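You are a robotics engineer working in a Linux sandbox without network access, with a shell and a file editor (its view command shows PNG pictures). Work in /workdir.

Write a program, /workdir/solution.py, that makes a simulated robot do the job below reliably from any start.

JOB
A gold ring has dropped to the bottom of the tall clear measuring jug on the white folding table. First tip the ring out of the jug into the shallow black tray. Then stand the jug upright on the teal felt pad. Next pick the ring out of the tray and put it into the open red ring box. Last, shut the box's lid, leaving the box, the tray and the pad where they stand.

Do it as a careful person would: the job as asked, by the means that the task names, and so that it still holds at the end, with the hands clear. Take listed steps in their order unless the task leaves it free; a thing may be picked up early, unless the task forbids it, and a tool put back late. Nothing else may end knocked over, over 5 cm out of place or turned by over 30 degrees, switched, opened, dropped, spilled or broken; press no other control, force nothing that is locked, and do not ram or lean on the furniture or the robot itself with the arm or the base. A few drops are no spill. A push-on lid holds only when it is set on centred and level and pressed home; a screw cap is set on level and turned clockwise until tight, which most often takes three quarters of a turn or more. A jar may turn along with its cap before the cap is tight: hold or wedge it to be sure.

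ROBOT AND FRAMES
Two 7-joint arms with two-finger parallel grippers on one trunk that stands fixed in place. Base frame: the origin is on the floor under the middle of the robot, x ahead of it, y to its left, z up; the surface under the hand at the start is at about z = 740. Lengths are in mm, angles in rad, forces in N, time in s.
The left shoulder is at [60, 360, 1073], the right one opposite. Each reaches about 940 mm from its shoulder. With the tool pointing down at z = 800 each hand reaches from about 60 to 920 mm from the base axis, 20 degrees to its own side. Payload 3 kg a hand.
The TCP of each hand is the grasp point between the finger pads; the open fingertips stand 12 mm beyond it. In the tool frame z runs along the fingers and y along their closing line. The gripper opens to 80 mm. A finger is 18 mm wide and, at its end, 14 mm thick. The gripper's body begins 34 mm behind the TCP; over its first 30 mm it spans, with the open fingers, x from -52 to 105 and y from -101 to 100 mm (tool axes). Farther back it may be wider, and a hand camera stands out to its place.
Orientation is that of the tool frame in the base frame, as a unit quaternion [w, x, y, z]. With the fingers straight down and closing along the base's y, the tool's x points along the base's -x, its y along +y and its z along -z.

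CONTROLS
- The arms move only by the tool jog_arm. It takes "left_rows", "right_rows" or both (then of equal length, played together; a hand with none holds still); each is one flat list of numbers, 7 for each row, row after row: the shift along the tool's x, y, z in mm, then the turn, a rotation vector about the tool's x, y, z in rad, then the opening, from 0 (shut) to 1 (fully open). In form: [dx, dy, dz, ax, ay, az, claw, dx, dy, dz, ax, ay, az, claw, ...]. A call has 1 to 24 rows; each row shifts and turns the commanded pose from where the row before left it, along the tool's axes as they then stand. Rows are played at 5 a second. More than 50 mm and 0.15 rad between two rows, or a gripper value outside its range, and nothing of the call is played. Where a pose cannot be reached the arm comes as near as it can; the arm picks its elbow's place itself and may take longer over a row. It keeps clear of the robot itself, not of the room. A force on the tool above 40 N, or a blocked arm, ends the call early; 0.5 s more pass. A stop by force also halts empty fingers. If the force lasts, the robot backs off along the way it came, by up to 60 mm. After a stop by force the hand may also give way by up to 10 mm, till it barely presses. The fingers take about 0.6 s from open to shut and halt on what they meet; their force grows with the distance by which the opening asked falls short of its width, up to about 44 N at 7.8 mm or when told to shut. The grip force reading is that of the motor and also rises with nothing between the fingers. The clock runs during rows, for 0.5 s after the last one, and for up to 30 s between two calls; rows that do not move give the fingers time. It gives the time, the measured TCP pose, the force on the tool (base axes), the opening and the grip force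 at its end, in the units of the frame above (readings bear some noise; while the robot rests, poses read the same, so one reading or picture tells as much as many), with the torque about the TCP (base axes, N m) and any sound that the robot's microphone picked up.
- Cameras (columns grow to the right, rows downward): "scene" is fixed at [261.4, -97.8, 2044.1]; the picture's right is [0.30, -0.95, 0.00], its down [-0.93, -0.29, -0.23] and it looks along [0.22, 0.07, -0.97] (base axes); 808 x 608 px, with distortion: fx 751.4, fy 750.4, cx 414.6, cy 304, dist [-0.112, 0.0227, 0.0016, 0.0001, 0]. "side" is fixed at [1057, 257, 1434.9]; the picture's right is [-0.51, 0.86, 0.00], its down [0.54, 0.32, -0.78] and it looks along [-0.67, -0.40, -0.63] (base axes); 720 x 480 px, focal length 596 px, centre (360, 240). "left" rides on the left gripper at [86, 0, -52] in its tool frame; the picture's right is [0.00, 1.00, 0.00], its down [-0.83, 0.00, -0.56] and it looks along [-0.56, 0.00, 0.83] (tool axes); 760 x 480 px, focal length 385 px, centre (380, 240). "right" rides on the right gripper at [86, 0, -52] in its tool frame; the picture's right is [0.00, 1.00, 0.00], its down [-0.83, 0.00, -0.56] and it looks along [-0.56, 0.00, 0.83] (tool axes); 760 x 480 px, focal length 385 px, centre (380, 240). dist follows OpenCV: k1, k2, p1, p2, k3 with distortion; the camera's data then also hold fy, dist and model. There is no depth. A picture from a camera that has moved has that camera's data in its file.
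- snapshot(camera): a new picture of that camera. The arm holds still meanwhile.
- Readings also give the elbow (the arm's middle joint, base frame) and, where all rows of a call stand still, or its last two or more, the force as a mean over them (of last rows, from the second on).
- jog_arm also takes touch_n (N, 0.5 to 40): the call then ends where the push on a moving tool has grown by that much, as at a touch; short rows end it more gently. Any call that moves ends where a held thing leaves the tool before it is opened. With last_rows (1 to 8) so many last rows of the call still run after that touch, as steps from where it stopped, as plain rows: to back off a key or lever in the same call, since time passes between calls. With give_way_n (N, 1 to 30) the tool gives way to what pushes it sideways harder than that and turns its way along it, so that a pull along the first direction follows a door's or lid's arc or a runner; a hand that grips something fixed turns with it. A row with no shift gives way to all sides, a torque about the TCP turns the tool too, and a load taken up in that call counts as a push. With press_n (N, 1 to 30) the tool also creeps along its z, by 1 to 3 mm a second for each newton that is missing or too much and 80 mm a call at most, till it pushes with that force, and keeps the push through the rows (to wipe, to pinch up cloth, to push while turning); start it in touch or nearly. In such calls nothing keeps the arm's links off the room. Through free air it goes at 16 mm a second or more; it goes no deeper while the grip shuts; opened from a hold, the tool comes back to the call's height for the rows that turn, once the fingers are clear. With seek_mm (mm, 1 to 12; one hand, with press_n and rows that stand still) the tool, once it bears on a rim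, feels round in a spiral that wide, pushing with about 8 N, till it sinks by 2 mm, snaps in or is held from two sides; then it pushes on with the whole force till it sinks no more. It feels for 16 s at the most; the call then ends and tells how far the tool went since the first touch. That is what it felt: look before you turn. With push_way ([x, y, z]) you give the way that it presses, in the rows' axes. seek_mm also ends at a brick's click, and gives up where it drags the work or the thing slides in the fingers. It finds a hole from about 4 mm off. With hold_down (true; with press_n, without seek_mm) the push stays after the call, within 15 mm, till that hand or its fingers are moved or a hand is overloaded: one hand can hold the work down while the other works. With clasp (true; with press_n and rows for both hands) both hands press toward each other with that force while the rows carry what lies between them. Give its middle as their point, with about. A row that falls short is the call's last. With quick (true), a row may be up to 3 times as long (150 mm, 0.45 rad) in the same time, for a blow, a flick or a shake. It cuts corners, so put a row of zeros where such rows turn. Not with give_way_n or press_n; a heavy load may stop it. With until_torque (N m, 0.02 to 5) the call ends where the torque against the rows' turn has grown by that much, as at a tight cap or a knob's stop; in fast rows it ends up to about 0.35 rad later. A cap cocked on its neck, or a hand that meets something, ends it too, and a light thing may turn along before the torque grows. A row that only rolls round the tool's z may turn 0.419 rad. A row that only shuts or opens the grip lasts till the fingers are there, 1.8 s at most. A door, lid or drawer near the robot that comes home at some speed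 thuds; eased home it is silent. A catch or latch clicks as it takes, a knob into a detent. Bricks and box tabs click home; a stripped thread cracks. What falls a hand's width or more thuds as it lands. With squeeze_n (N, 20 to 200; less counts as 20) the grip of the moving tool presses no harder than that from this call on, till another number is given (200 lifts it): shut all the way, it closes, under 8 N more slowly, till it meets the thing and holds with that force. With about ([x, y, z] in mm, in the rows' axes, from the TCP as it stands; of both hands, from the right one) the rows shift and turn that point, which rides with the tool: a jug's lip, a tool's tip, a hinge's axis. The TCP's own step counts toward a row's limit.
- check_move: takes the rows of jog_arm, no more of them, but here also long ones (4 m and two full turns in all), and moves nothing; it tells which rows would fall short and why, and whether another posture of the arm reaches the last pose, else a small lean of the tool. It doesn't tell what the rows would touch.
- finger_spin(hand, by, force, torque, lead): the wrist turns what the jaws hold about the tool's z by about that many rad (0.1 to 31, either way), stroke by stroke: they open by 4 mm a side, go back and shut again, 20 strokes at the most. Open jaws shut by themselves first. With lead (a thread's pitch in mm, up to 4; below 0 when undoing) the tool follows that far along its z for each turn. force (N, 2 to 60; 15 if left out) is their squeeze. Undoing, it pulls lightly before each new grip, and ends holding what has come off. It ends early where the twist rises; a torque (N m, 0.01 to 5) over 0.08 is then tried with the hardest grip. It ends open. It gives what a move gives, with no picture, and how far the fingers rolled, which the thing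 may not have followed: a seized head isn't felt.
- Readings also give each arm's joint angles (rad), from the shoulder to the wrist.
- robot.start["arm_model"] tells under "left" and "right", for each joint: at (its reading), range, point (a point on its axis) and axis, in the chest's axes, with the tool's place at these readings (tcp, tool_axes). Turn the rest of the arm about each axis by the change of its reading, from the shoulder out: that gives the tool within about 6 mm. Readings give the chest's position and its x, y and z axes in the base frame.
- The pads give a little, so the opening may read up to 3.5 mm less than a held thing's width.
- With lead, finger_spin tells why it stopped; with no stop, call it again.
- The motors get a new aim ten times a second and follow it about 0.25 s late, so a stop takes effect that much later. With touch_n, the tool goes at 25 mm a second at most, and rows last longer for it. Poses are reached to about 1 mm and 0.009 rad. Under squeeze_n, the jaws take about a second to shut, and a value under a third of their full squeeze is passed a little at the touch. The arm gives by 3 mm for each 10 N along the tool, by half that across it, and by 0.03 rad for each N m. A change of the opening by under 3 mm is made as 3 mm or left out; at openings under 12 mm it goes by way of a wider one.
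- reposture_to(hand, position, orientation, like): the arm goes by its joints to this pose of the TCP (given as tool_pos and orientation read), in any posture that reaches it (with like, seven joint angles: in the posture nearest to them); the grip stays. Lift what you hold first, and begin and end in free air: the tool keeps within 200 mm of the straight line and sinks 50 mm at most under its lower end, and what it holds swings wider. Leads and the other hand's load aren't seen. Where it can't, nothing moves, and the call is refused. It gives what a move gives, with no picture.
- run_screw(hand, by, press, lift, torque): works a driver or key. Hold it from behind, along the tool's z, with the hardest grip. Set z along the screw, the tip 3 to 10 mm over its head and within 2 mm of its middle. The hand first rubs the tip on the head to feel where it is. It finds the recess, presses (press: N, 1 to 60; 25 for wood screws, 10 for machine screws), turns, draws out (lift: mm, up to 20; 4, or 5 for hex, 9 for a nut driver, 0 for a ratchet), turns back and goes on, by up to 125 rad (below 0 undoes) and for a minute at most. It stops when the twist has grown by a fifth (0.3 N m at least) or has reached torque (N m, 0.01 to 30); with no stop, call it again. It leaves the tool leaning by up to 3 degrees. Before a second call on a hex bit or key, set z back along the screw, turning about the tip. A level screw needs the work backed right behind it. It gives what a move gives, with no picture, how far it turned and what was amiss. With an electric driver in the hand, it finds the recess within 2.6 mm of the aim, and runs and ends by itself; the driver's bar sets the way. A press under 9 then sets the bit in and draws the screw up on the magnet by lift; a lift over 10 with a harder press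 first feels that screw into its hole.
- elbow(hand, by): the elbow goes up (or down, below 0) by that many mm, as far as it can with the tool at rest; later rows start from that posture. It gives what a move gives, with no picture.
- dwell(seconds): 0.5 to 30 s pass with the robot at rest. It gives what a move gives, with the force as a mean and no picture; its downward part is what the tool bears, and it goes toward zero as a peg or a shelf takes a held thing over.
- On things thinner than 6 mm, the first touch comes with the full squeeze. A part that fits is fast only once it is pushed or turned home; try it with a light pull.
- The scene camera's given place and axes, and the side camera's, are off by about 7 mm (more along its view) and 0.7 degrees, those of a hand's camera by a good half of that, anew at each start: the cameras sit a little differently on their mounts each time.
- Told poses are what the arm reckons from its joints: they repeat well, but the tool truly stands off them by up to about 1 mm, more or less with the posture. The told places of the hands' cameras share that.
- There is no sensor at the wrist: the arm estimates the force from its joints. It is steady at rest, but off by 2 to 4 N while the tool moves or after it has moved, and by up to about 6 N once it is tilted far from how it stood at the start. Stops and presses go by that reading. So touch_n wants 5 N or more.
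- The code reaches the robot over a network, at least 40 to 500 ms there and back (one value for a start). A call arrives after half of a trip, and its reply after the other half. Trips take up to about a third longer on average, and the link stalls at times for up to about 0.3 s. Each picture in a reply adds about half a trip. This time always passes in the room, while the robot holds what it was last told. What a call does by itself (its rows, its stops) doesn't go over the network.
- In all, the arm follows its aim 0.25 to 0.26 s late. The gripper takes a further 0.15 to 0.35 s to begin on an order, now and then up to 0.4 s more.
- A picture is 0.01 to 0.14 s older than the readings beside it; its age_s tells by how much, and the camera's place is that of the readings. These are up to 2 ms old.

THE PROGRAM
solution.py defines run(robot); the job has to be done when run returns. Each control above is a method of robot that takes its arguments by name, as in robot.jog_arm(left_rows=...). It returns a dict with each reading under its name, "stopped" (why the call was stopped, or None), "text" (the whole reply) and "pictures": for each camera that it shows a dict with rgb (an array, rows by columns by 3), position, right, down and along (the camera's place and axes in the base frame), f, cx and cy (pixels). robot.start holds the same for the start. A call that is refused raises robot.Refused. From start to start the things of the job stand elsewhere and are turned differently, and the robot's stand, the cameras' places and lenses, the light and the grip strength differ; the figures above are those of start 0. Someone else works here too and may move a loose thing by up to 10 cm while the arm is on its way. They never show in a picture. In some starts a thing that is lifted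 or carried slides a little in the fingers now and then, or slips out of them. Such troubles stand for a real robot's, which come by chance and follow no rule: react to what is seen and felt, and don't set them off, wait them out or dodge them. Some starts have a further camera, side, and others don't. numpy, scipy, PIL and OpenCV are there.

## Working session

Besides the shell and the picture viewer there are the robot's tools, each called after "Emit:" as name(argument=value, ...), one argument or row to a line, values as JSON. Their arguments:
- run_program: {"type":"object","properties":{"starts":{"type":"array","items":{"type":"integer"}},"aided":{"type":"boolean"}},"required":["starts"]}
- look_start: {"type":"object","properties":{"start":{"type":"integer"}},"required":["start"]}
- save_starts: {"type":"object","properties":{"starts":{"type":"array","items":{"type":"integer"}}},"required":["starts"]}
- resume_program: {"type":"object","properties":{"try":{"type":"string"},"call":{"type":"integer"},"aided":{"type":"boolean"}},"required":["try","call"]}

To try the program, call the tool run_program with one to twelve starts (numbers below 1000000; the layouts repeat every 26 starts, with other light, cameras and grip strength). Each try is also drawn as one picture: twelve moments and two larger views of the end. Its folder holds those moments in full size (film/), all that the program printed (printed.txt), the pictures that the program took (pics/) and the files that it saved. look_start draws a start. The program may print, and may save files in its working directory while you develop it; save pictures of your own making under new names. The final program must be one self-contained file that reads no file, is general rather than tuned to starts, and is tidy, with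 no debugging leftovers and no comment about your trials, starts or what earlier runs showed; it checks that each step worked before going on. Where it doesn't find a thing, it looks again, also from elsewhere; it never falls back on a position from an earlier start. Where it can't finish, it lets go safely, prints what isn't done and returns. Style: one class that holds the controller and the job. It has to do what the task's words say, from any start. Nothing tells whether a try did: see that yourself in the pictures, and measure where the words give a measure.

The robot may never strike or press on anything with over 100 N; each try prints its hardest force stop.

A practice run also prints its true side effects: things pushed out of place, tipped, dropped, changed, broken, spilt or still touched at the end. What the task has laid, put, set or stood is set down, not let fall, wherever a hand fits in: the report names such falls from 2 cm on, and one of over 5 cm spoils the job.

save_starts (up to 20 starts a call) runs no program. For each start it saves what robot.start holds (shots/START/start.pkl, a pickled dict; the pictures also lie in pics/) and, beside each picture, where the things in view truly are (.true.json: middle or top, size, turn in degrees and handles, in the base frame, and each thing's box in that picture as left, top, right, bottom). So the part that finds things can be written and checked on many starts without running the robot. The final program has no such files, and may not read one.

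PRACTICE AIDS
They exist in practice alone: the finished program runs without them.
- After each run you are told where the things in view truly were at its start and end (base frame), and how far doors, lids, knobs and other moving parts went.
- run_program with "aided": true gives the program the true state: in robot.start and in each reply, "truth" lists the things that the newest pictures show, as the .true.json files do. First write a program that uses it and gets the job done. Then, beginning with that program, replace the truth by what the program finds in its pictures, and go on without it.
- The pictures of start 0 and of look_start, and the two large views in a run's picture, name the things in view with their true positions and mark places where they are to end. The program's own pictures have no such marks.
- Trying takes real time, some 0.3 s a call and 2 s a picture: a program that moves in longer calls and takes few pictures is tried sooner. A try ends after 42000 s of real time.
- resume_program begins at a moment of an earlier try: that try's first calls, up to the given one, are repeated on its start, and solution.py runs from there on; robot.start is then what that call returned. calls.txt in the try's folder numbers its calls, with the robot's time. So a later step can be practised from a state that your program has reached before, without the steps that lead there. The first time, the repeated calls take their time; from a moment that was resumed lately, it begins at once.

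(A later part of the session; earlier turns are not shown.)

Emit:
run_program(
  starts=[116,117,118,119,120,121,122,123,124,125,126,127],
)

```text
start 116: the program ran to its end; ended at 273 s after 125 calls; force stops 0; side effects: none; picture: runs/032_start116/film.png
truly, at the start (base frame, mm): measuring jug middle [580.0, 115.0, 800.0], turned -90.0 degrees; parts tray middle [454.0, -215.0, 752.0], turned 80.0 degrees; felt sleeve middle [432.0, 136.0, 743.0], turned -16.0 degrees; ring middle [577.0, 130.0, 748.0], turned -90.0 degrees; ring box middle [699.0, 21.0, 754.0], turned -166.0 degrees; ring box lid middle [710.0, -23.0, 798.0], turned to 100.0 degrees (shut 0.0, open 100.0); suede bag middle [856.0, -141.0, 879.0], turned -150.0 degrees; round bag middle [830.0, -286.0, 829.0], turned -80.0 degrees; foundation bottle cap middle [850.0, 5.0, 828.0], turned -90.0 degrees; polishing cloth middle [705.0, -413.0, 741.0], its own corners [[633.0, -213.0, 741.0], [650.0, -610.0, 742.0], [768.0, -611.0, 741.0], [751.0, -214.0, 741.0]], 100% lying open; foundation bottle middle [850.0, 5.0, 787.0], turned -90.0 degrees; perfume bottle cap middle [970.0, -12.0, 827.0], turned -80.0 degrees
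truly, at the end (base frame, mm): measuring jug middle [427.0, 121.0, 806.0], turned -104.0 degrees; parts tray middle [454.0, -215.0, 752.0], turned 80.0 degrees; felt sleeve middle [432.0, 136.0, 743.0], turned -16.0 degrees; ring middle [700.0, 25.0, 756.0], turned -152.0 degrees; ring box middle [700.0, 21.0, 754.0], turned -166.0 degrees; ring box lid middle [700.0, 22.0, 777.0], turned to -0.0 degrees (shut 0.0, open 100.0)
truly, parts that move: ring box lid turns from 0 (shut) to 100 (open) degrees: 100 at the start, -0 to 100 on the way, -0 at the end; powder compact lid turns from 0 (shut) to 115 (open) degrees: -0 at the start, -0 to -0 on the way, -0 at the end; tall chest second right drawer slides from 0 (shut) to 281 (open) mm: 0 at the start, 0 to 0 on the way, 0 at the end
The job is done.

start 117: the program ran to its end; ended at 302 s after 142 calls; force stops 0; side effects: none; picture: runs/032_start117/film.png
truly, at the start (base frame, mm): measuring jug middle [630.0, 65.0, 800.0], turned -90.0 degrees; parts tray middle [551.0, -292.0, 752.0], turned 81.0 degrees; felt sleeve middle [495.0, 50.0, 743.0], turned -90.0 degrees; ring middle [627.0, 80.0, 748.0], turned -90.0 degrees; ring box middle [802.0, 23.0, 754.0], turned -69.0 degrees; ring box lid middle [844.0, 39.0, 798.0], turned to 100.0 degrees (shut 0.0, open 100.0); open wax tin middle [820.0, 115.0, 747.0], turned -90.0 degrees; round bag middle [880.0, -336.0, 829.0], turned -80.0 degrees; suede bag middle [906.0, -191.0, 879.0], turned -150.0 degrees; polishing cloth middle [755.0, -463.0, 741.0], its own corners [[683.0, -263.0, 741.0], [700.0, -660.0, 742.0], [818.0, -661.0, 741.0], [801.0, -264.0, 741.0]], 100% lying open
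truly, at the end (base frame, mm): measuring jug middle [478.0, 53.0, 806.0], turned 165.0 degrees; parts tray middle [551.0, -292.0, 752.0], turned 81.0 degrees; felt sleeve middle [490.0, 51.0, 743.0], turned -92.0 degrees; ring middle [806.0, 25.0, 755.0], turned -84.0 degrees; ring box middle [802.0, 25.0, 754.0], turned -69.0 degrees; ring box lid middle [802.0, 25.0, 777.0], turned to -0.0 degrees (shut 0.0, open 100.0)
truly, parts that move: ring box lid turns from 0 (shut) to 100 (open) degrees: 100 at the start, -0 to 100 on the way, -0 at the end; powder compact lid turns from 0 (shut) to 115 (open) degrees: -0 at the start, -0 to -0 on the way, -0 at the end
The job is done.

start 118: the program ran to its end; ended at 281 s after 126 calls; force stops 0; side effects: none; picture: runs/032_start118/film.png
truly, at the start (base frame, mm): measuring jug middle [630.0, 115.0, 800.0], turned -90.0 degrees; parts tray middle [559.0, -199.0, 752.0], turned 145.0 degrees; felt sleeve middle [495.0, 100.0, 743.0], turned -90.0 degrees; ring middle [627.0, 130.0, 748.0], turned -90.0 degrees; ring box middle [815.0, 30.0, 754.0], turned 6.0 degrees; ring box lid middle [810.0, 75.0, 798.0], turned to 100.0 degrees (shut 0.0, open 100.0); round bag middle [880.0, -286.0, 829.0], turned -80.0 degrees; suede bag middle [906.0, -141.0, 879.0], turned -150.0 degrees; polishing cloth middle [755.0, -413.0, 741.0], its own corners [[683.0, -213.0, 741.0], [700.0, -610.0, 742.0], [818.0, -611.0, 741.0], [801.0, -214.0, 741.0]], 100% lying open
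truly, at the end (base frame, mm): measuring jug middle [495.0, 86.0, 806.0], turned -90.0 degrees; parts tray middle [559.0, -199.0, 752.0], turned 145.0 degrees; felt sleeve middle [495.0, 100.0, 743.0], turned -90.0 degrees; ring middle [813.0, 29.0, 756.0], turned -83.0 degrees; ring box middle [814.0, 31.0, 754.0], turned 7.0 degrees; ring box lid middle [814.0, 31.0, 777.0], turned to -0.0 degrees (shut 0.0, open 100.0)
truly, parts that move: ring box lid turns from 0 (shut) to 100 (open) degrees: 100 at the start, -0 to 100 on the way, -0 at the end; powder compact lid turns from 0 (shut) to 115 (open) degrees: -0 at the start, -0 to -0 on the way, -0 at the end; tall chest top right drawer slides from 0 (shut) to 281 (open) mm: 0 at the start, 0 to 0 on the way, 0 at the end; tall chest second right drawer slides from 0 (shut) to 281 (open) mm: 0 at the start, 0 to 0 on the way, 0 at the end
The job is done.

start 119: the program ran to its end; ended at 247 s after 125 calls; force stops 0; side effects: none; picture: runs/032_start119/film.png
truly, at the start (base frame, mm): measuring jug middle [630.0, 165.0, 800.0], turned -90.0 degrees; parts tray middle [510.0, -150.0, 752.0], turned -114.0 degrees; felt sleeve middle [495.0, 150.0, 743.0], turned -90.0 degrees; ring middle [627.0, 180.0, 748.0], turned -90.0 degrees; ring box middle [790.0, 104.0, 754.0], turned 166.0 degrees; ring box lid middle [779.0, 60.0, 798.0], turned to 100.0 degrees (shut 0.0, open 100.0); round bag middle [880.0, -236.0, 829.0], turned -80.0 degrees; suede bag middle [906.0, -91.0, 879.0], turned -150.0 degrees; polishing cloth middle [755.0, -363.0, 741.0], its own corners [[683.0, -163.0, 741.0], [700.0, -560.0, 742.0], [818.0, -561.0, 741.0], [801.0, -164.0, 741.0]],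 100% lying open
truly, at the end (base frame, mm): measuring jug middle [507.0, 142.0, 806.0], turned -30.0 degrees; parts tray middle [510.0, -150.0, 752.0], turned -114.0 degrees; felt sleeve middle [495.0, 150.0, 743.0], turned -90.0 degrees; ring middle [791.0, 105.0, 756.0], turned -92.0 degrees; ring box middle [793.0, 104.0, 754.0], turned 167.0 degrees; ring box lid middle [793.0, 105.0, 777.0], turned to -0.0 degrees (shut 0.0, open 100.0)
truly, parts that move: ring box lid turns from 0 (shut) to 100 (open) degrees: 100 at the start, -0 to 100 on the way, -0 at the end; powder compact lid turns from 0 (shut) to 115 (open) degrees: -0 at the start, -0 to -0 on the way, -0 at the end
The job is done.

start 120: the program ran to its end; ended at 267 s after 123 calls; force stops 0; side effects: none; picture: runs/032_start120/film.png
truly, at the start (base frame, mm): measuring jug middle [430.0, 115.0, 800.0], turned -90.0 degrees; parts tray middle [314.0, -87.0, 752.0], turned 160.0 degrees; felt sleeve middle [286.0, 127.0, 743.0], turned 12.0 degrees; ring middle [427.0, 130.0, 748.0], turned -90.0 degrees; ring box middle [703.0, 79.0, 754.0], turned 88.0 degrees; ring box lid middle [658.0, 80.0, 798.0], turned to 100.0 degrees (shut 0.0, open 100.0); suede bag middle [706.0, -141.0, 879.0], turned -150.0 degrees; open wax tin middle [620.0, 165.0, 747.0], turned -90.0 degrees; foundation bottle cap middle [700.0, 5.0, 828.0], turned -90.0 degrees; round bag middle [680.0, -286.0, 829.0], turned -80.0 degrees; wax sponge middle [720.0, 175.0, 753.0]; foundation bottle middle [700.0, 5.0, 787.0], turned -90.0 degrees
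truly, at the end (base frame, mm): measuring jug middle [272.0, 121.0, 806.0], turned -165.0 degrees; parts tray middle [314.0, -87.0, 752.0], turned 160.0 degrees; felt sleeve middle [286.0, 127.0, 743.0], turned 12.0 degrees; ring middle [707.0, 80.0, 755.0], turned -64.0 degrees; ring box middle [702.0, 79.0, 754.0], turned 88.0 degrees; ring box lid middle [702.0, 79.0, 777.0], turned to -0.0 degrees (shut 0.0, open 100.0); leather lotion bottle cap middle [550.0, -840.0, 843.0], turned -90.0 degrees
truly, parts that move: ring box lid turns from 0 (shut) to 100 (open) degrees: 100 at the start, -0 to 100 on the way, -0 at the end; powder compact lid turns from 0 (shut) to 115 (open) degrees: -0 at the start, -0 to -0 on the way, -0 at the end
The job is done.

start 121: the program ran to its end; ended at 335 s after 133 calls; force stops 0; side effects: none; picture: runs/032_start121/film.png
truly, at the start (base frame, mm): measuring jug middle [630.0, 65.0, 800.0], turned -90.0 degrees; parts tray middle [556.0, -303.0, 752.0], turned -89.0 degrees; felt sleeve middle [495.0, 50.0, 743.0], turned -90.0 degrees; ring middle [627.0, 80.0, 748.0], turned -90.0 degrees; ring box middle [716.0, -160.0, 754.0], turned 3.0 degrees; ring box lid middle [713.0, -115.0, 798.0], turned to 100.0 degrees (shut 0.0, open 100.0); open wax tin middle [820.0, 115.0, 747.0], turned -90.0 degrees; foundation bottle cap middle [900.0, -45.0, 828.0], turned -90.0 degrees; wax sponge middle [920.0, 125.0, 753.0]; foundation bottle middle [900.0, -45.0, 787.0], turned -90.0 degrees; perfume bottle cap middle [1020.0, -62.0, 827.0], turned -80.0 degrees
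truly, at the end (base frame, mm): measuring jug middle [489.0, 35.0, 806.0], turned -105.0 degrees; parts tray middle [556.0, -303.0, 752.0], turned -89.0 degrees; felt sleeve middle [495.0, 50.0, 743.0], turned -90.0 degrees; ring middle [716.0, -159.0, 756.0], turned -29.0 degrees; ring box middle [716.0, -158.0, 754.0], turned 4.0 degrees; ring box lid middle [716.0, -159.0, 777.0], turned to -0.0 degrees (shut 0.0, open 100.0)
truly, parts that move: ring box lid turns from 0 (shut) to 100 (open) degrees: 100 at the start, -0 to 100 on the way, -0 at the end; powder compact lid turns from 0 (shut) to 115 (open) degrees: -0 at the start, -0 to -0 on the way, -0 at the end; tall chest top right drawer slides from 0 (shut) to 281 (open) mm: 0 at the start, 0 to 0 on the way, 0 at the end; tall chest second right drawer slides from 0 (shut) to 281 (open) mm: 0 at the start, 0 to 0 on the way, 0 at the end
The job is done.

start 122: the program ran to its end; ended at 288 s after 126 calls; force stops 0; side effects: none; picture: runs/032_start122/film.png
truly, at the start (base frame, mm): measuring jug middle [630.0, 165.0, 800.0], turned -90.0 degrees; parts tray middle [531.0, -112.0, 752.0], turned 22.0 degrees; felt sleeve middle [495.0, 150.0, 743.0], turned -90.0 degrees; ring middle [627.0, 180.0, 748.0], turned -90.0 degrees; ring box middle [699.0, -43.0, 754.0], turned -94.0 degrees; ring box lid middle [744.0, -46.0, 798.0], turned to 100.0 degrees (shut 0.0, open 100.0); round bag middle [880.0, -236.0, 829.0], turned -80.0 degrees; suede bag middle [906.0, -91.0, 879.0], turned -150.0 degrees; polishing cloth middle [755.0, -363.0, 741.0], its own corners [[683.0, -163.0, 741.0], [700.0, -560.0, 742.0], [818.0, -561.0, 741.0], [801.0, -164.0, 741.0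]], 100% lying open
truly, at the end (base frame, mm): measuring jug middle [506.0, 143.0, 806.0], turned -30.0 degrees; parts tray middle [531.0, -112.0, 752.0], turned 22.0 degrees; felt sleeve middle [495.0, 150.0, 743.0], turned -90.0 degrees; ring middle [699.0, -42.0, 756.0], turned 117.0 degrees; ring box middle [700.0, -43.0, 754.0], turned -94.0 degrees; ring box lid middle [700.0, -43.0, 777.0], turned to -0.0 degrees (shut 0.0, open 100.0)
truly, parts that move: ring box lid turns from 0 (shut) to 100 (open) degrees: 100 at the start, -0 to 100 on the way, -0 at the end; powder compact lid turns from 0 (shut) to 115 (open) degrees: -0 at the start, -0 to -0 on the way, -0 at the end
The job is done.

start 123: the program ran to its end; ended at 247 s after 125 calls; force stops 0; side effects: none; picture: runs/032_start123/film.png
truly, at the start (base frame, mm): measuring jug middle [580.0, 165.0, 800.0], turned -90.0 degrees; parts tray middle [531.0, -278.0, 752.0], turned 84.0 degrees; felt sleeve middle [445.0, 150.0, 743.0], turned -90.0 degrees; ring middle [577.0, 180.0, 748.0], turned -90.0 degrees; ring box middle [510.0, -35.0, 754.0], turned 146.0 degrees; ring box lid middle [485.0, -73.0, 798.0], turned to 100.0 degrees (shut 0.0, open 100.0); open wax tin middle [770.0, 215.0, 747.0], turned -90.0 degrees; polishing cloth middle [705.0, -363.0, 741.0], its own corners [[633.0, -163.0, 741.0], [650.0, -560.0, 742.0], [769.0, -561.0, 741.0], [751.0, -164.0, 741.0]], 100% lying open
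truly, at the end (base frame, mm): measuring jug middle [456.0, 145.0, 806.0], turned -31.0 degrees; parts tray middle [531.0, -278.0, 752.0], turned 84.0 degrees; felt sleeve middle [445.0, 150.0, 743.0], turned -90.0 degrees; ring middle [510.0, -32.0, 756.0], turned 133.0 degrees; ring box middle [511.0, -35.0, 754.0], turned 146.0 degrees; ring box lid middle [511.0, -35.0, 777.0], turned to -0.0 degrees (shut 0.0, open 100.0)
truly, parts that move: ring box lid turns from 0 (shut) to 100 (open) degrees: 100 at the start, -0 to 100 on the way, -0 at the end; powder compact lid turns from 0 (shut) to 115 (open) degrees: -0 at the start, -0 to -0 on the way, -0 at the end
The job is done.

start 124: the program ran to its end; ended at 328 s after 138 calls; force stops 0; side effects: none; picture: runs/032_start124/film.png
truly, at the start (base frame, mm): measuring jug middle [680.0, 115.0, 800.0], turned -90.0 degrees; parts tray middle [580.0, -311.0, 752.0], turned 88.0 degrees; felt sleeve middle [545.0, 100.0, 743.0], turned -90.0 degrees; ring middle [677.0, 130.0, 748.0], turned -90.0 degrees; ring box middle [814.0, 55.0, 754.0], turned 135.0 degrees; ring box lid middle [782.0, 23.0, 798.0], turned to 100.0 degrees (shut 0.0, open 100.0)
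truly, at the end (base frame, mm): measuring jug middle [531.0, 94.0, 806.0], turned -165.0 degrees; parts tray middle [580.0, -311.0, 752.0], turned 88.0 degrees; felt sleeve middle [545.0, 100.0, 743.0], turned -90.0 degrees; ring middle [811.0, 54.0, 756.0], turned 160.0 degrees; ring box middle [811.0, 54.0, 754.0], turned 134.0 degrees; ring box lid middle [811.0, 54.0, 777.0], turned to -0.0 degrees (shut 0.0, open 100.0)
truly, parts that move: ring box lid turns from 0 (shut) to 100 (open) degrees: 100 at the start, -0 to 100 on the way, -0 at the end; powder compact lid turns from 0 (shut) to 115 (open) degrees: -0 at the start, -0 to -0 on the way, -0 at the end
The job is done.

start 125: the program ran to its end; ended at 261 s after 132 calls; force stops 0; side effects: none; picture: runs/032_start125/film.png
truly, at the start (base frame, mm): measuring jug middle [630.0, 165.0, 800.0], turned -90.0 degrees; parts tray middle [544.0, -55.0, 752.0], turned 138.0 degrees; felt sleeve middle [495.0, 150.0, 743.0], turned -90.0 degrees; ring middle [627.0, 180.0, 748.0], turned -90.0 degrees; ring box middle [803.0, 108.0, 754.0], turned -21.0 degrees; ring box lid middle [819.0, 150.0, 798.0], turned to 100.0 degrees (shut 0.0, open 100.0); suede bag middle [906.0, -91.0, 879.0], turned -150.0 degrees; round bag middle [880.0, -236.0, 829.0], turned -80.0 degrees; foundation bottle cap middle [900.0, 55.0, 828.0], turned -90.0 degrees; polishing cloth middle [755.0, -363.0, 741.0], its own corners [[683.0, -163.0, 741.0], [700.0, -560.0, 742.0], [818.0, -561.0, 741.0], [801.0, -164.0, 741.0]], 100% lying open
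truly, at the end (base frame, mm): measuring jug middle [505.0, 135.0, 806.0], turned -44.0 degrees; parts tray middle [544.0, -55.0, 752.0], turned 138.0 degrees; felt sleeve middle [495.0, 150.0, 743.0], turned -90.0 degrees; ring middle [806.0, 113.0, 755.0], turned -34.0 degrees; ring box middle [802.0, 113.0, 754.0], turned -20.0 degrees; ring box lid middle [802.0, 112.0, 777.0], turned to -0.0 degrees (shut 0.0, open 100.0)
truly, parts that move: ring box lid turns from 0 (shut) to 100 (open) degrees: 100 at the start, -0 to 100 on the way, -0 at the end; powder compact lid turns from 0 (shut) to 115 (open) degrees: -0 at the start, -0 to -0 on the way, -0 at the end
The job is done.

start 126: the program ran to its end; ended at 337 s after 145 calls; force stops 0; side effects: none; picture: runs/032_start126/film.png
truly, at the start (base frame, mm): measuring jug middle [580.0, 165.0, 800.0], turned -90.0 degrees; parts tray middle [506.0, -93.0, 752.0], turned 125.0 degrees; felt sleeve middle [445.0, 150.0, 743.0], turned -90.0 degrees; ring middle [577.0, 180.0, 748.0], turned -90.0 degrees; ring box middle [673.0, 10.0, 754.0], turned -142.0 degrees; ring box lid middle [701.0, -26.0, 798.0], turned to 100.0 degrees (shut 0.0, open 100.0); suede bag middle [856.0, -91.0, 879.0], turned -150.0 degrees; round bag middle [830.0, -236.0, 829.0], turned -80.0 degrees; polishing cloth middle [705.0, -363.0, 741.0], its own corners [[633.0, -163.0, 741.0], [650.0, -560.0, 742.0], [768.0, -561.0, 741.0], [751.0, -164.0, 741.0]], 100% lying open
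truly, at the end (base frame, mm): measuring jug middle [428.0, 145.0, 806.0], turned -165.0 degrees; parts tray middle [506.0, -93.0, 752.0], turned 125.0 degrees; felt sleeve middle [445.0, 150.0, 743.0], turned -90.0 degrees; ring middle [674.0, 13.0, 756.0], turned -169.0 degrees; ring box middle [674.0, 10.0, 754.0], turned -142.0 degrees; ring box lid middle [673.0, 10.0, 777.0], turned to -0.0 degrees (shut 0.0, open 100.0)
truly, parts that move: ring box lid turns from 0 (shut) to 100 (open) degrees: 100 at the start, -0 to 100 on the way, -0 at the end; powder compact lid turns from 0 (shut) to 115 (open) degrees: -0 at the start, -0 to -0 on the way, -0 at the end
The job is done.

start 127: the program ran to its end; ended at 249 s after 126 calls; force stops 0; side effects: none; picture: runs/032_start127/film.png
truly, at the start (base frame, mm): measuring jug middle [680.0, 115.0, 800.0], turned -90.0 degrees; parts tray middle [599.0, -164.0, 752.0], turned 53.0 degrees; felt sleeve middle [545.0, 100.0, 743.0], turned -90.0 degrees; ring middle [677.0, 130.0, 748.0], turned -90.0 degrees; ring box middle [819.0, 74.0, 754.0], turned -51.0 degrees; ring box lid middle [854.0, 102.0, 798.0], turned to 100.0 degrees (shut 0.0, open 100.0); suede bag middle [956.0, -141.0, 879.0], turned -150.0 degrees
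truly, at the end (base frame, mm): measuring jug middle [528.0, 102.0, 806.0], turned 165.0 degrees; parts tray middle [599.0, -164.0, 752.0], turned 53.0 degrees; felt sleeve middle [545.0, 100.0, 743.0], turned -90.0 degrees; ring middle [822.0, 76.0, 755.0], turned -59.0 degrees; ring box middle [819.0, 74.0, 754.0], turned -51.0 degrees; ring box lid middle [818.0, 73.0, 777.0], turned to -0.0 degrees (shut 0.0, open 100.0)
truly, parts that move: ring box lid turns from 0 (shut) to 100 (open) degrees: 100 at the start, -0 to 100 on the way, -0 at the end; powder compact lid turns from 0 (shut) to 115 (open) degrees: -0 at the start, -0 to -0 on the way, -0 at the end
The job is done.
```

```bash
cd /workdir && head -5 runs/032_start117/calls.txt; for s in 116 117 118 119 120 121 122 123 124 125 126 127; do echo "$s: $(grep -c 'dwell' runs/032_start$s/calls.txt) dwells; $(grep -ciE 'left the tool|1\.5' runs/032_start$s/calls.txt)"; done; ls runs/032_start117 runs/032_start117/film | head -40
```

```text
1 1.4 s jog_arm
2 3.3 s reposture_to
3 4.6 s jog_arm
4 6.4 s reposture_to
5 7.6 s dwell
116: 25 dwells; 4
117: 28 dwells; 0
118: 25 dwells; 3
119: 25 dwells; 0
120: 25 dwells; 1
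121: 26 dwells; 3
122: 25 dwells; 1
123: 25 dwells; 2
124: 29 dwells; 1
125: 27 dwells; 2
126: 28 dwells; 2
127: 25 dwells; 3
runs/032_start117:
calls.txt
film
film.png
pics
printed.txt
solution.py

runs/032_start117/film:
00_0s.png
01_19s.png
02_58s.png
03_70s.png
04_87s.png
05_108s.png
06_134s.png
07_158s.png
08_191s.png
09_214s.png
10_260s.png
11_302s.png
```

View /workdir/runs/032_start117/film.png

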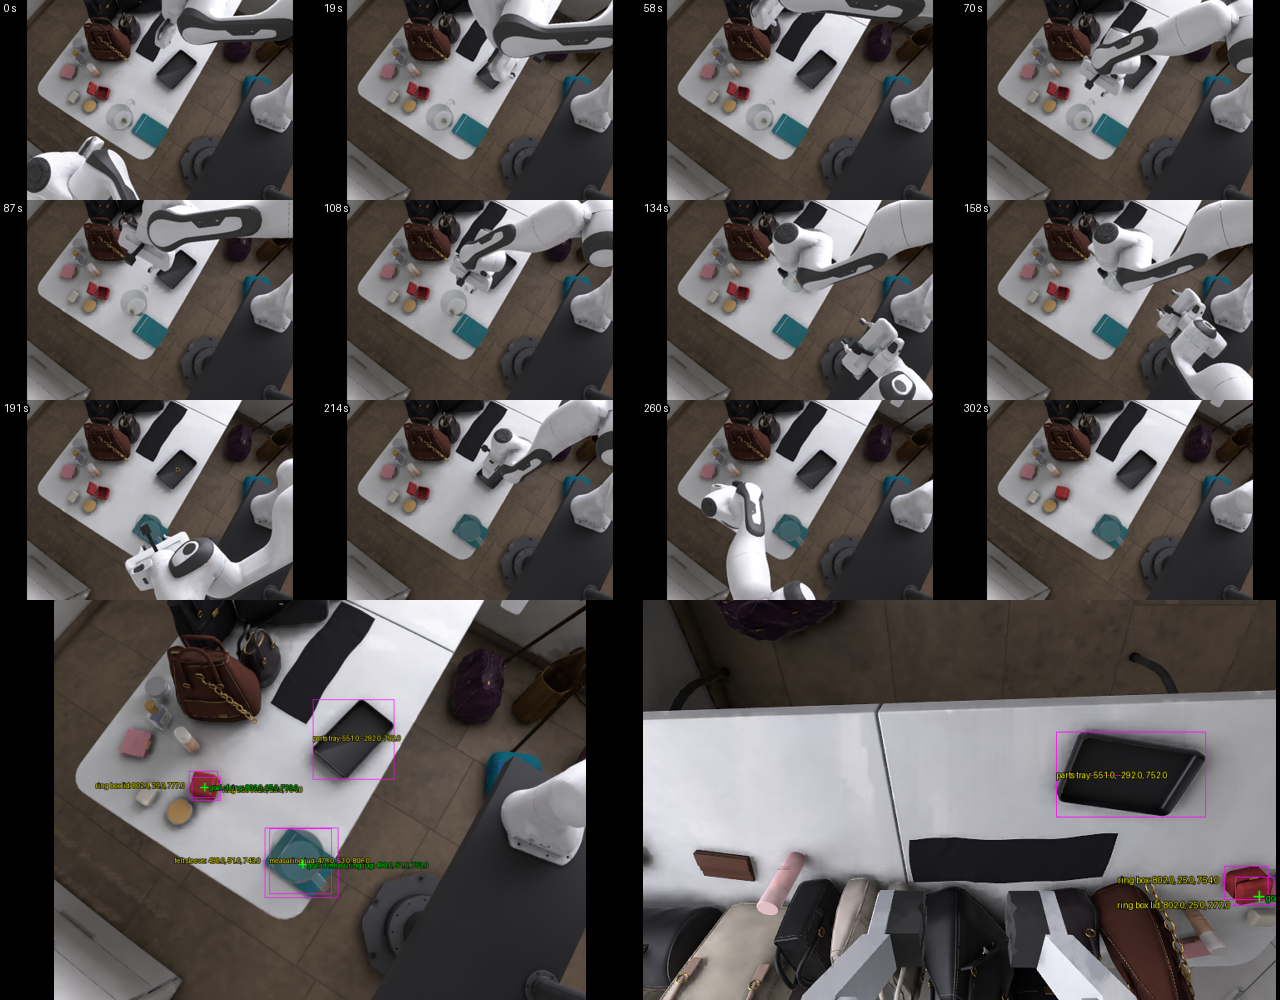

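```bash
cd /workdir && cat > slips.py <<'EOF'
"""slips in real-file runs: a dwell that isn't followed by a snapshot"""
import sys,glob
for pre in sys.argv[1:]:
    for d in sorted(glob.glob(f'runs/{pre}_start*')):
        c=[l.split() for l in open(d+'/calls.txt') if l.strip()]
        sl=[(a[0],a[1]) for a,b in zip(c,c[1:]) if a[3]=='dwell' and b[3]!='snapshot']
        print(d[5:],len(c),'calls',sum(a[3]=='snapshot' for a in c),'pics; slips at',sl,'|',open(d+'/printed.txt').read().strip().replace('\n','|')[-100:])
EOF
python3 slips.py 032; python3 slips.py 031 | grep -v '\[\]'; ls runs/032_start126/pics | head -80 | tr '\n' ' '
```

```text
032_start116 125 calls 25 pics; slips at [] | The job is done.
032_start117 142 calls 27 pics; slips at [('42', '81.3')] | The job is done.
032_start118 126 calls 25 pics; slips at [] | The job is done.
032_start119 125 calls 25 pics; slips at [] | The job is done.
032_start120 123 calls 25 pics; slips at [] | The job is done.
032_start121 133 calls 26 pics; slips at [] | The job is done.
032_start122 126 calls 25 pics; slips at [] | The job is done.
032_start123 125 calls 25 pics; slips at [] | The job is done.
032_start124 138 calls 29 pics; slips at [] | The job is done.
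032_start125 132 calls 27 pics; slips at [] | The job is done.
032_start126 145 calls 27 pics; slips at [('41', '81.6')] | The job is done.
032_start127 126 calls 25 pics; slips at [] | The job is done.
031_start201 154 calls 28 pics; slips at [('41', '77.2')] | The job is done.
031_start223 213 calls 48 pics; slips at [('90', '194.3')] | The job is done.
031_start225 148 calls 28 pics; slips at [('41', '78.1')] | The job is done.
000_left.json 000_left.png 000_right.json 000_right.png 000_scene.json 000_scene.png 000_side.json 000_side.png 006_left.json 006_left.png 009_left.json 009_left.png 013_left.json 013_left.png 018_right.json 018_right.png 021_right.json 021_right.png 025_right.json 025_right.png 028_right.json 028_right.png 032_right.json 032_right.png 035_right.json 035_right.png 042_left.json 042_left.png 058_left.json 058_left.png 066_left.json 066_left.png 077_right.json 077_right.png 082_left.json 082_left.png 094_left.json 094_left.png 102_right.json 102_right.png 106_left.json 106_left.png 117_left.json 117_left.png 121_left.json 121_left.png 126_left.json 126_left.png 135_left.json 135_left.png 143_left.json 143_left.png 148_left.json 148_left.png 155_left.json 155_left.png 161_right.json 161_right.png 171_right.json 171_right.png 174_right.json 174_right.png 
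```

Emit:
run_program(
  starts=[128,129,130,131,132,133,134,135,136,137,138,139],
)

```text
start 128: the program ran to its end; ended at 320 s after 129 calls; force stops 0; side effects: none; picture: runs/033_start128/film.png
truly, at the start (base frame, mm): measuring jug middle [630.0, 115.0, 800.0], turned -90.0 degrees; parts tray middle [544.0, -111.0, 752.0], turned -60.0 degrees; felt sleeve middle [495.0, 100.0, 743.0], turned -90.0 degrees; ring middle [627.0, 130.0, 748.0], turned -90.0 degrees; ring box middle [712.0, -95.0, 754.0], turned 178.0 degrees; ring box lid middle [710.0, -140.0, 798.0], turned to 100.0 degrees (shut 0.0, open 100.0); open wax tin middle [820.0, 165.0, 747.0], turned -90.0 degrees; polishing cloth middle [755.0, -413.0, 741.0], its own corners [[683.0, -213.0, 741.0], [700.0, -610.0, 742.0], [819.0, -611.0, 741.0], [801.0, -214.0, 741.0]], 100% lying open; foundation bottle cap middle [900.0, 5.0, 828.0], turned -90.0 degrees; round bag middle [880.0, -285.0, 829.0], turned -80.0 degrees; wax sponge middle [920.0, 175.0, 753.0]
truly, at the end (base frame, mm): measuring jug middle [498.0, 89.0, 806.0], turned -60.0 degrees; parts tray middle [544.0, -111.0, 752.0], turned -60.0 degrees; felt sleeve middle [495.0, 100.0, 743.0], turned -90.0 degrees; ring middle [714.0, -93.0, 756.0], turned 162.0 degrees; ring box middle [712.0, -97.0, 754.0], turned 177.0 degrees; ring box lid middle [712.0, -97.0, 777.0], turned to -0.0 degrees (shut 0.0, open 100.0)
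truly, parts that move: ring box lid turns from 0 (shut) to 100 (open) degrees: 100 at the start, -0 to 100 on the way, -0 at the end; powder compact lid turns from 0 (shut) to 115 (open) degrees: -0 at the start, -0 to -0 on the way, -0 at the end
The job is done.

start 129: the program ran to its end; ended at 323 s after 140 calls; force stops 0; side effects: none; picture: runs/033_start129/film.png
truly, at the start (base frame, mm): measuring jug middle [630.0, 165.0, 800.0], turned -90.0 degrees; parts tray middle [533.0, -59.0, 752.0], turned 122.0 degrees; felt sleeve middle [498.0, 176.0, 743.0], turned -180.0 degrees; ring middle [627.0, 180.0, 748.0], turned -90.0 degrees; ring box middle [701.0, -122.0, 754.0], turned -73.0 degrees; ring box lid middle [744.0, -109.0, 798.0], turned to 100.0 degrees (shut 0.0, open 100.0); open wax tin middle [820.0, 215.0, 747.0], turned -90.0 degrees; foundation bottle cap middle [900.0, 55.0, 828.0], turned -90.0 degrees; round bag middle [880.0, -236.0, 829.0], turned -80.0 degrees
truly, at the end (base frame, mm): measuring jug middle [486.0, 168.0, 806.0], turned -166.0 degrees; parts tray middle [533.0, -59.0, 752.0], turned 122.0 degrees; felt sleeve middle [498.0, 176.0, 743.0], turned -180.0 degrees; ring middle [702.0, -124.0, 755.0], turned -106.0 degrees; ring box middle [700.0, -123.0, 754.0], turned -73.0 degrees; ring box lid middle [700.0, -123.0, 777.0], turned to -0.0 degrees (shut 0.0, open 100.0)
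truly, parts that move: ring box lid turns from 0 (shut) to 100 (open) degrees: 100 at the start, -0 to 100 on the way, -0 at the end; powder compact lid turns from 0 (shut) to 115 (open) degrees: -0 at the start, -0 to -0 on the way, -0 at the end
The job is done.

start 130: the program ran to its end; ended at 278 s after 126 calls; force stops 0; side effects: none; picture: runs/033_start130/film.png
truly, at the start (base frame, mm): measuring jug middle [630.0, 115.0, 800.0], turned -90.0 degrees; parts tray middle [536.0, -158.0, 752.0], turned -162.0 degrees; felt sleeve middle [495.0, 100.0, 743.0], turned -90.0 degrees; ring middle [627.0, 130.0, 748.0], turned -90.0 degrees; ring box middle [727.0, -148.0, 754.0], turned -61.0 degrees; ring box lid middle [766.0, -126.0, 798.0], turned to 100.0 degrees (shut 0.0, open 100.0); round bag middle [880.0, -286.0, 829.0], turned -80.0 degrees; suede bag middle [906.0, -141.0, 879.0], turned -150.0 degrees; polishing cloth middle [755.0, -413.0, 741.0], its own corners [[683.0, -213.0, 741.0], [700.0, -610.0, 742.0], [818.0, -611.0, 741.0], [801.0, -214.0, 741.0]], 100% lying open
truly, at the end (base frame, mm): measuring jug middle [499.0, 86.0, 806.0], turned -60.0 degrees; parts tray middle [536.0, -158.0, 752.0], turned -162.0 degrees; felt sleeve middle [495.0, 100.0, 743.0], turned -90.0 degrees; ring middle [727.0, -146.0, 755.0], turned 86.0 degrees; ring box middle [726.0, -148.0, 754.0], turned -61.0 degrees; ring box lid middle [726.0, -148.0, 777.0], turned to -0.0 degrees (shut 0.0, open 100.0)
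truly, parts that move: ring box lid turns from 0 (shut) to 100 (open) degrees: 100 at the start, -0 to 100 on the way, -0 at the end; powder compact lid turns from 0 (shut) to 115 (open) degrees: -0 at the start, -0 to -0 on the way, -0 at the end
The job is done.

start 131: the program ran to its end; ended at 270 s after 126 calls; force stops 0; side effects: none; picture: runs/033_start131/film.png
truly, at the start (base frame, mm): measuring jug middle [680.0, 115.0, 800.0], turned -90.0 degrees; parts tray middle [583.0, -333.0, 752.0], turned -43.0 degrees; felt sleeve middle [545.0, 100.0, 743.0], turned -90.0 degrees; ring middle [677.0, 130.0, 748.0], turned -90.0 degrees; ring box middle [762.0, -54.0, 754.0], turned 156.0 degrees; ring box lid middle [744.0, -96.0, 798.0], turned to 100.0 degrees (shut 0.0, open 100.0)
truly, at the end (base frame, mm): measuring jug middle [531.0, 105.0, 806.0], turned 165.0 degrees; parts tray middle [583.0, -333.0, 752.0], turned -43.0 degrees; felt sleeve middle [545.0, 100.0, 743.0], turned -90.0 degrees; ring middle [762.0, -48.0, 755.0], turned -1.0 degrees; ring box middle [759.0, -53.0, 754.0], turned 155.0 degrees; ring box lid middle [759.0, -53.0, 777.0], turned to -0.0 degrees (shut 0.0, open 100.0)
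truly, parts that move: ring box lid turns from 0 (shut) to 100 (open) degrees: 100 at the start, -0 to 100 on the way, -0 at the end; powder compact lid turns from 0 (shut) to 115 (open) degrees: -0 at the start, -0 to -0 on the way, -0 at the end
The job is done.

start 132: the program ran to its end; ended at 267 s after 126 calls; force stops 0; side effects: none; picture: runs/033_start132/film.png
truly, at the start (base frame, mm): measuring jug middle [630.0, 115.0, 800.0], turned -90.0 degrees; parts tray middle [500.0, -227.0, 752.0], turned 98.0 degrees; felt sleeve middle [495.0, 100.0, 743.0], turned -90.0 degrees; ring middle [627.0, 130.0, 748.0], turned -90.0 degrees; ring box middle [711.0, -111.0, 754.0], turned 15.0 degrees; ring box lid middle [699.0, -67.0, 798.0], turned to 100.0 degrees (shut 0.0, open 100.0); open wax tin middle [820.0, 165.0, 747.0], turned -90.0 degrees; polishing cloth middle [755.0, -413.0, 741.0], its own corners [[683.0, -213.0, 741.0], [700.0, -610.0, 742.0], [818.0, -611.0, 741.0], [801.0, -214.0, 741.0]], 100% lying open; wax sponge middle [920.0, 175.0, 753.0]
truly, at the end (base frame, mm): measuring jug middle [480.0, 100.0, 806.0], turned 179.0 degrees; parts tray middle [500.0, -227.0, 752.0], turned 98.0 degrees; felt sleeve middle [495.0, 100.0, 743.0], turned -90.0 degrees; ring middle [712.0, -114.0, 756.0], turned -63.0 degrees; ring box middle [711.0, -111.0, 754.0], turned 15.0 degrees; ring box lid middle [711.0, -111.0, 777.0], turned to -0.0 degrees (shut 0.0, open 100.0)
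truly, parts that move: ring box lid turns from 0 (shut) to 100 (open) degrees: 100 at the start, -0 to 100 on the way, -0 at the end; powder compact lid turns from 0 (shut) to 115 (open) degrees: -0 at the start, -0 to -0 on the way, -0 at the end
The job is done.

start 133: the program ran to its end; ended at 274 s after 124 calls; force stops 0; side effects: none; picture: runs/033_start133/film.png
truly, at the start (base frame, mm): measuring jug middle [580.0, 165.0, 800.0], turned -90.0 degrees; parts tray middle [544.0, -183.0, 752.0], turned 83.0 degrees; felt sleeve middle [445.0, 150.0, 743.0], turned -90.0 degrees; ring middle [577.0, 180.0, 748.0], turned -90.0 degrees; ring box middle [624.0, 16.0, 754.0], turned -73.0 degrees; ring box lid middle [667.0, 29.0, 798.0], turned to 100.0 degrees (shut 0.0, open 100.0); suede bag middle [856.0, -91.0, 879.0], turned -150.0 degrees; round bag middle [830.0, -236.0, 829.0], turned -80.0 degrees; polishing cloth middle [705.0, -363.0, 741.0], its own corners [[633.0, -163.0, 741.0], [650.0, -560.0, 742.0], [768.0, -561.0, 741.0], [751.0, -164.0, 741.0]], 100% lying open; foundation bottle cap middle [850.0, 55.0, 828.0], turned -90.0 degrees; open wax tin middle [770.0, 215.0, 747.0], turned -90.0 degrees
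truly, at the end (base frame, mm): measuring jug middle [440.0, 137.0, 806.0], turned -105.0 degrees; parts tray middle [544.0, -183.0, 752.0], turned 83.0 degrees; felt sleeve middle [445.0, 150.0, 743.0], turned -90.0 degrees; ring middle [621.0, 13.0, 755.0], turned 101.0 degrees; ring box middle [625.0, 15.0, 754.0], turned -73.0 degrees; ring box lid middle [625.0, 15.0, 777.0], turned to -0.0 degrees (shut 0.0, open 100.0)
truly, parts that move: ring box lid turns from 0 (shut) to 100 (open) degrees: 100 at the start, -0 to 100 on the way, -0 at the end; powder compact lid turns from 0 (shut) to 115 (open) degrees: -0 at the start, -0 to -0 on the way, -0 at the end
The job is done.

start 134: the program ran to its end; ended at 1300 s after 717 calls; force stops 0; side effects: none; picture: runs/033_start134/film.png
truly, at the start (base frame, mm): measuring jug middle [630.0, 65.0, 800.0], turned -90.0 degrees; parts tray middle [561.0, -260.0, 752.0], turned 109.0 degrees; felt sleeve middle [484.0, 107.0, 743.0], turned 165.0 degrees; ring middle [627.0, 80.0, 748.0], turned -90.0 degrees; ring box middle [787.0, -35.0, 754.0], turned -90.0 degrees; ring box lid middle [832.0, -35.0, 798.0], turned to 100.0 degrees (shut 0.0, open 100.0); suede bag middle [906.0, -191.0, 879.0], turned -150.0 degrees; round bag middle [880.0, -335.0, 829.0], turned -80.0 degrees; polishing cloth middle [755.0, -463.0, 741.0], its own corners [[683.0, -263.0, 741.0], [700.0, -660.0, 742.0], [819.0, -661.0, 741.0], [801.0, -264.0, 741.0]], 100% lying open
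truly, at the end (base frame, mm): measuring jug middle [488.0, 93.0, 806.0], turned -75.0 degrees; parts tray middle [560.0, -258.0, 752.0], turned 109.0 degrees; felt sleeve middle [484.0, 107.0, 743.0], turned 165.0 degrees; ring middle [780.0, -33.0, 755.0], turned 58.0 degrees; ring box middle [785.0, -34.0, 754.0], turned -91.0 degrees; ring box lid middle [785.0, -34.0, 777.0], turned to -0.0 degrees (shut 0.0, open 100.0)
truly, parts that move: ring box lid turns from 0 (shut) to 100 (open) degrees: 100 at the start, -0 to 100 on the way, -0 at the end; powder compact lid turns from 0 (shut) to 115 (open) degrees: -0 at the start, -0 to -0 on the way, -0 at the end; tall chest top right drawer slides from 0 (shut) to 281 (open) mm: 0 at the start, 0 to 0 on the way, 0 at the end; tall chest second right drawer slides from 0 (shut) to 281 (open) mm: 0 at the start, 0 to 0 on the way, 0 at the end
Held up: there is no clear way to pick up the ring
Held up: there is no clear way to pick up the ring
The job is done.

start 135: the program ran to its end; ended at 285 s after 126 calls; force stops 0; side effects: none; picture: runs/033_start135/film.png
truly, at the start (base frame, mm): measuring jug middle [580.0, 65.0, 800.0], turned -90.0 degrees; parts tray middle [466.0, -252.0, 752.0], turned 72.0 degrees; felt sleeve middle [445.0, 50.0, 743.0], turned -90.0 degrees; ring middle [577.0, 80.0, 748.0], turned -90.0 degrees; ring box middle [664.0, -216.0, 754.0], turned -73.0 degrees; ring box lid middle [707.0, -203.0, 798.0], turned to 100.0 degrees (shut 0.0, open 100.0); polishing cloth middle [705.0, -463.0, 741.0], its own corners [[633.0, -263.0, 741.0], [650.0, -660.0, 742.0], [768.0, -661.0, 741.0], [751.0, -264.0, 741.0]], 100% lying open; round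 bag middle [830.0, -336.0, 829.0], turned -80.0 degrees; open wax tin middle [770.0, 115.0, 747.0], turned -90.0 degrees; suede bag middle [856.0, -191.0, 879.0], turned -150.0 degrees; foundation bottle cap middle [850.0, -45.0, 828.0], turned -90.0 degrees; dome bag middle [895.0, -539.0, 908.0], turned -148.0 degrees
truly, at the end (base frame, mm): measuring jug middle [429.0, 54.0, 806.0], turned 165.0 degrees; parts tray middle [466.0, -252.0, 752.0], turned 72.0 degrees; felt sleeve middle [445.0, 50.0, 743.0], turned -90.0 degrees; ring middle [665.0, -216.0, 756.0], turned 136.0 degrees; ring box middle [665.0, -217.0, 754.0], turned -74.0 degrees; ring box lid middle [664.0, -217.0, 777.0], turned to -0.0 degrees (shut 0.0, open 100.0)
truly, parts that move: ring box lid turns from 0 (shut) to 100 (open) degrees: 100 at the start, -0 to 100 on the way, -0 at the end; powder compact lid turns from 0 (shut) to 115 (open) degrees: -0 at the start, -0 to -0 on the way, -0 at the end
The job is done.

start 136: the program ran to its end; ended at 256 s after 127 calls; force stops 0; side effects: none; picture: runs/033_start136/film.png
truly, at the start (base frame, mm): measuring jug middle [630.0, 165.0, 800.0], turned -90.0 degrees; parts tray middle [624.0, -36.0, 752.0], turned 172.0 degrees; felt sleeve middle [495.0, 150.0, 743.0], turned -90.0 degrees; ring middle [627.0, 180.0, 748.0], turned -90.0 degrees; ring box middle [811.0, 109.0, 754.0], turned -169.0 degrees; ring box lid middle [819.0, 64.0, 798.0], turned to 100.0 degrees (shut 0.0, open 100.0); suede bag middle [906.0, -91.0, 879.0], turned -150.0 degrees; open wax tin middle [820.0, 215.0, 747.0], turned -90.0 degrees; round bag middle [880.0, -236.0, 829.0], turned -80.0 degrees; foundation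 bottle cap middle [900.0, 55.0, 828.0], turned -90.0 degrees; polishing cloth middle [755.0, -363.0, 741.0], its own corners [[683.0, -163.0, 741.0], [700.0, -560.0, 742.0], [818.0, -561.0, 741.0], [801.0, -164.0, 741.0]], 100% lying open; wax sponge middle [920.0, 225.0, 753.0]
truly, at the end (base frame, mm): measuring jug middle [497.0, 134.0, 806.0], turned -75.0 degrees; parts tray middle [624.0, -36.0, 752.0], turned 172.0 degrees; felt sleeve middle [495.0, 150.0, 743.0], turned -90.0 degrees; ring middle [814.0, 109.0, 756.0], turned 41.0 degrees; ring box middle [812.0, 109.0, 754.0], turned -170.0 degrees; ring box lid middle [812.0, 110.0, 777.0], turned to -0.0 degrees (shut 0.0, open 100.0)
truly, parts that move: ring box lid turns from 0 (shut) to 100 (open) degrees: 100 at the start, -0 to 100 on the way, -0 at the end; powder compact lid turns from 0 (shut) to 115 (open) degrees: -0 at the start, -0 to -0 on the way, -0 at the end
The job is done.

start 137: the program ran to its end; ended at 267 s after 127 calls; force stops 0; side effects: none; picture: runs/033_start137/film.png
truly, at the start (base frame, mm): measuring jug middle [630.0, 115.0, 800.0], turned -90.0 degrees; parts tray middle [566.0, -161.0, 752.0], turned 86.0 degrees; felt sleeve middle [480.0, 78.0, 743.0], turned 170.0 degrees; ring middle [627.0, 130.0, 748.0], turned -90.0 degrees; ring box middle [714.0, -64.0, 754.0], turned -134.0 degrees; ring box lid middle [746.0, -96.0, 798.0], turned to 100.0 degrees (shut 0.0, open 100.0); round bag middle [880.0, -286.0, 829.0], turned -80.0 degrees; polishing cloth middle [755.0, -413.0, 741.0], its own corners [[683.0, -213.0, 741.0], [700.0, -610.0, 742.0], [818.0, -611.0, 741.0], [801.0, -214.0, 741.0]], 100% lying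 open; suede bag middle [906.0, -141.0, 879.0], turned -150.0 degrees
truly, at the end (base frame, mm): measuring jug middle [492.0, 72.0, 806.0], turned -30.0 degrees; parts tray middle [566.0, -161.0, 752.0], turned 86.0 degrees; felt sleeve middle [480.0, 78.0, 743.0], turned 170.0 degrees; ring middle [716.0, -64.0, 755.0], turned -103.0 degrees; ring box middle [715.0, -65.0, 754.0], turned -135.0 degrees; ring box lid middle [715.0, -65.0, 777.0], turned to -0.0 degrees (shut 0.0, open 100.0)
truly, parts that move: ring box lid turns from 0 (shut) to 100 (open) degrees: 100 at the start, -0 to 100 on the way, -0 at the end; powder compact lid turns from 0 (shut) to 115 (open) degrees: -0 at the start, -0 to -0 on the way, -0 at the end
The job is done.

start 138: the program ran to its end; ended at 274 s after 134 calls; force stops 0; side effects: none; picture: runs/033_start138/film.png
truly, at the start (base frame, mm): measuring jug middle [630.0, 115.0, 800.0], turned -90.0 degrees; parts tray middle [546.0, -197.0, 752.0], turned 168.0 degrees; felt sleeve middle [495.0, 100.0, 743.0], turned -90.0 degrees; ring middle [627.0, 130.0, 748.0], turned -90.0 degrees; ring box middle [823.0, 42.0, 754.0], turned -118.0 degrees; ring box lid middle [863.0, 21.0, 798.0], turned to 100.0 degrees (shut 0.0, open 100.0); suede bag middle [906.0, -141.0, 879.0], turned -150.0 degrees; round bag middle [880.0, -286.0, 829.0], turned -80.0 degrees; polishing cloth middle [755.0, -413.0, 741.0], its own corners [[683.0, -213.0, 741.0], [700.0, -610.0, 742.0], [818.0, -611.0, 741.0], [801.0, -214.0, 741.0]], 100% lying open; foundation bottle cap middle [900.0, 5.0, 828.0], turned -90.0 degrees; foundation bottle middle [900.0, 5.0, 787.0], turned -90.0 degrees; open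 wax tin middle [820.0, 165.0, 747.0], turned -90.0 degrees
truly, at the end (base frame, mm): measuring jug middle [489.0, 85.0, 806.0], turned -105.0 degrees; parts tray middle [546.0, -197.0, 752.0], turned 168.0 degrees; felt sleeve middle [495.0, 100.0, 743.0], turned -90.0 degrees; ring middle [820.0, 46.0, 755.0], turned 31.0 degrees; ring box middle [824.0, 42.0, 754.0], turned -117.0 degrees; ring box lid middle [824.0, 42.0, 777.0], turned to -0.0 degrees (shut 0.0, open 100.0)
truly, parts that move: ring box lid turns from 0 (shut) to 100 (open) degrees: 100 at the start, -0 to 100 on the way, -0 at the end; powder compact lid turns from 0 (shut) to 115 (open) degrees: -0 at the start, -0 to -0 on the way, -0 at the end; tall chest top right drawer slides from 0 (shut) to 281 (open) mm: 0 at the start, 0 to 0 on the way, 0 at the end; tall chest second right drawer slides from 0 (shut) to 281 (open) mm: 0 at the start, 0 to 0 on the way, 0 at the end
The job is done.

start 139: the program ran to its end; ended at 427 s after 203 calls; force stops 0; side effects: none; picture: runs/033_start139/film.png
truly, at the start (base frame, mm): measuring jug middle [630.0, 65.0, 800.0], turned -90.0 degrees; parts tray middle [511.0, -247.0, 752.0], turned -118.0 degrees; felt sleeve middle [495.0, 50.0, 743.0], turned -90.0 degrees; ring middle [627.0, 80.0, 748.0], turned -90.0 degrees; ring box middle [692.0, -114.0, 754.0], turned 67.0 degrees; ring box lid middle [650.0, -97.0, 798.0], turned to 100.0 degrees (shut 0.0, open 100.0); polishing cloth middle [755.0, -463.0, 741.0], its own corners [[683.0, -263.0, 741.0], [700.0, -660.0, 742.0], [818.0, -661.0, 741.0], [801.0, -264.0, 741.0]], 100% lying open
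truly, at the end (base frame, mm): measuring jug middle [483.0, 50.0, 806.0], turned 164.0 degrees; parts tray middle [511.0, -247.0, 752.0], turned -118.0 degrees; felt sleeve middle [495.0, 50.0, 743.0], turned -90.0 degrees; ring middle [697.0, -115.0, 756.0], turned 162.0 degrees; ring box middle [692.0, -113.0, 754.0], turned 67.0 degrees; ring box lid middle [692.0, -114.0, 777.0], turned to -0.0 degrees (shut 0.0, open 100.0)
truly, parts that move: ring box lid turns from 0 (shut) to 100 (open) degrees: 100 at the start, -0 to 100 on the way, -0 at the end; powder compact lid turns from 0 (shut) to 115 (open) degrees: -0 at the start, -0 to -0 on the way, -0 at the end
Held up: it found no way there; nothing moved
The job is done.
```

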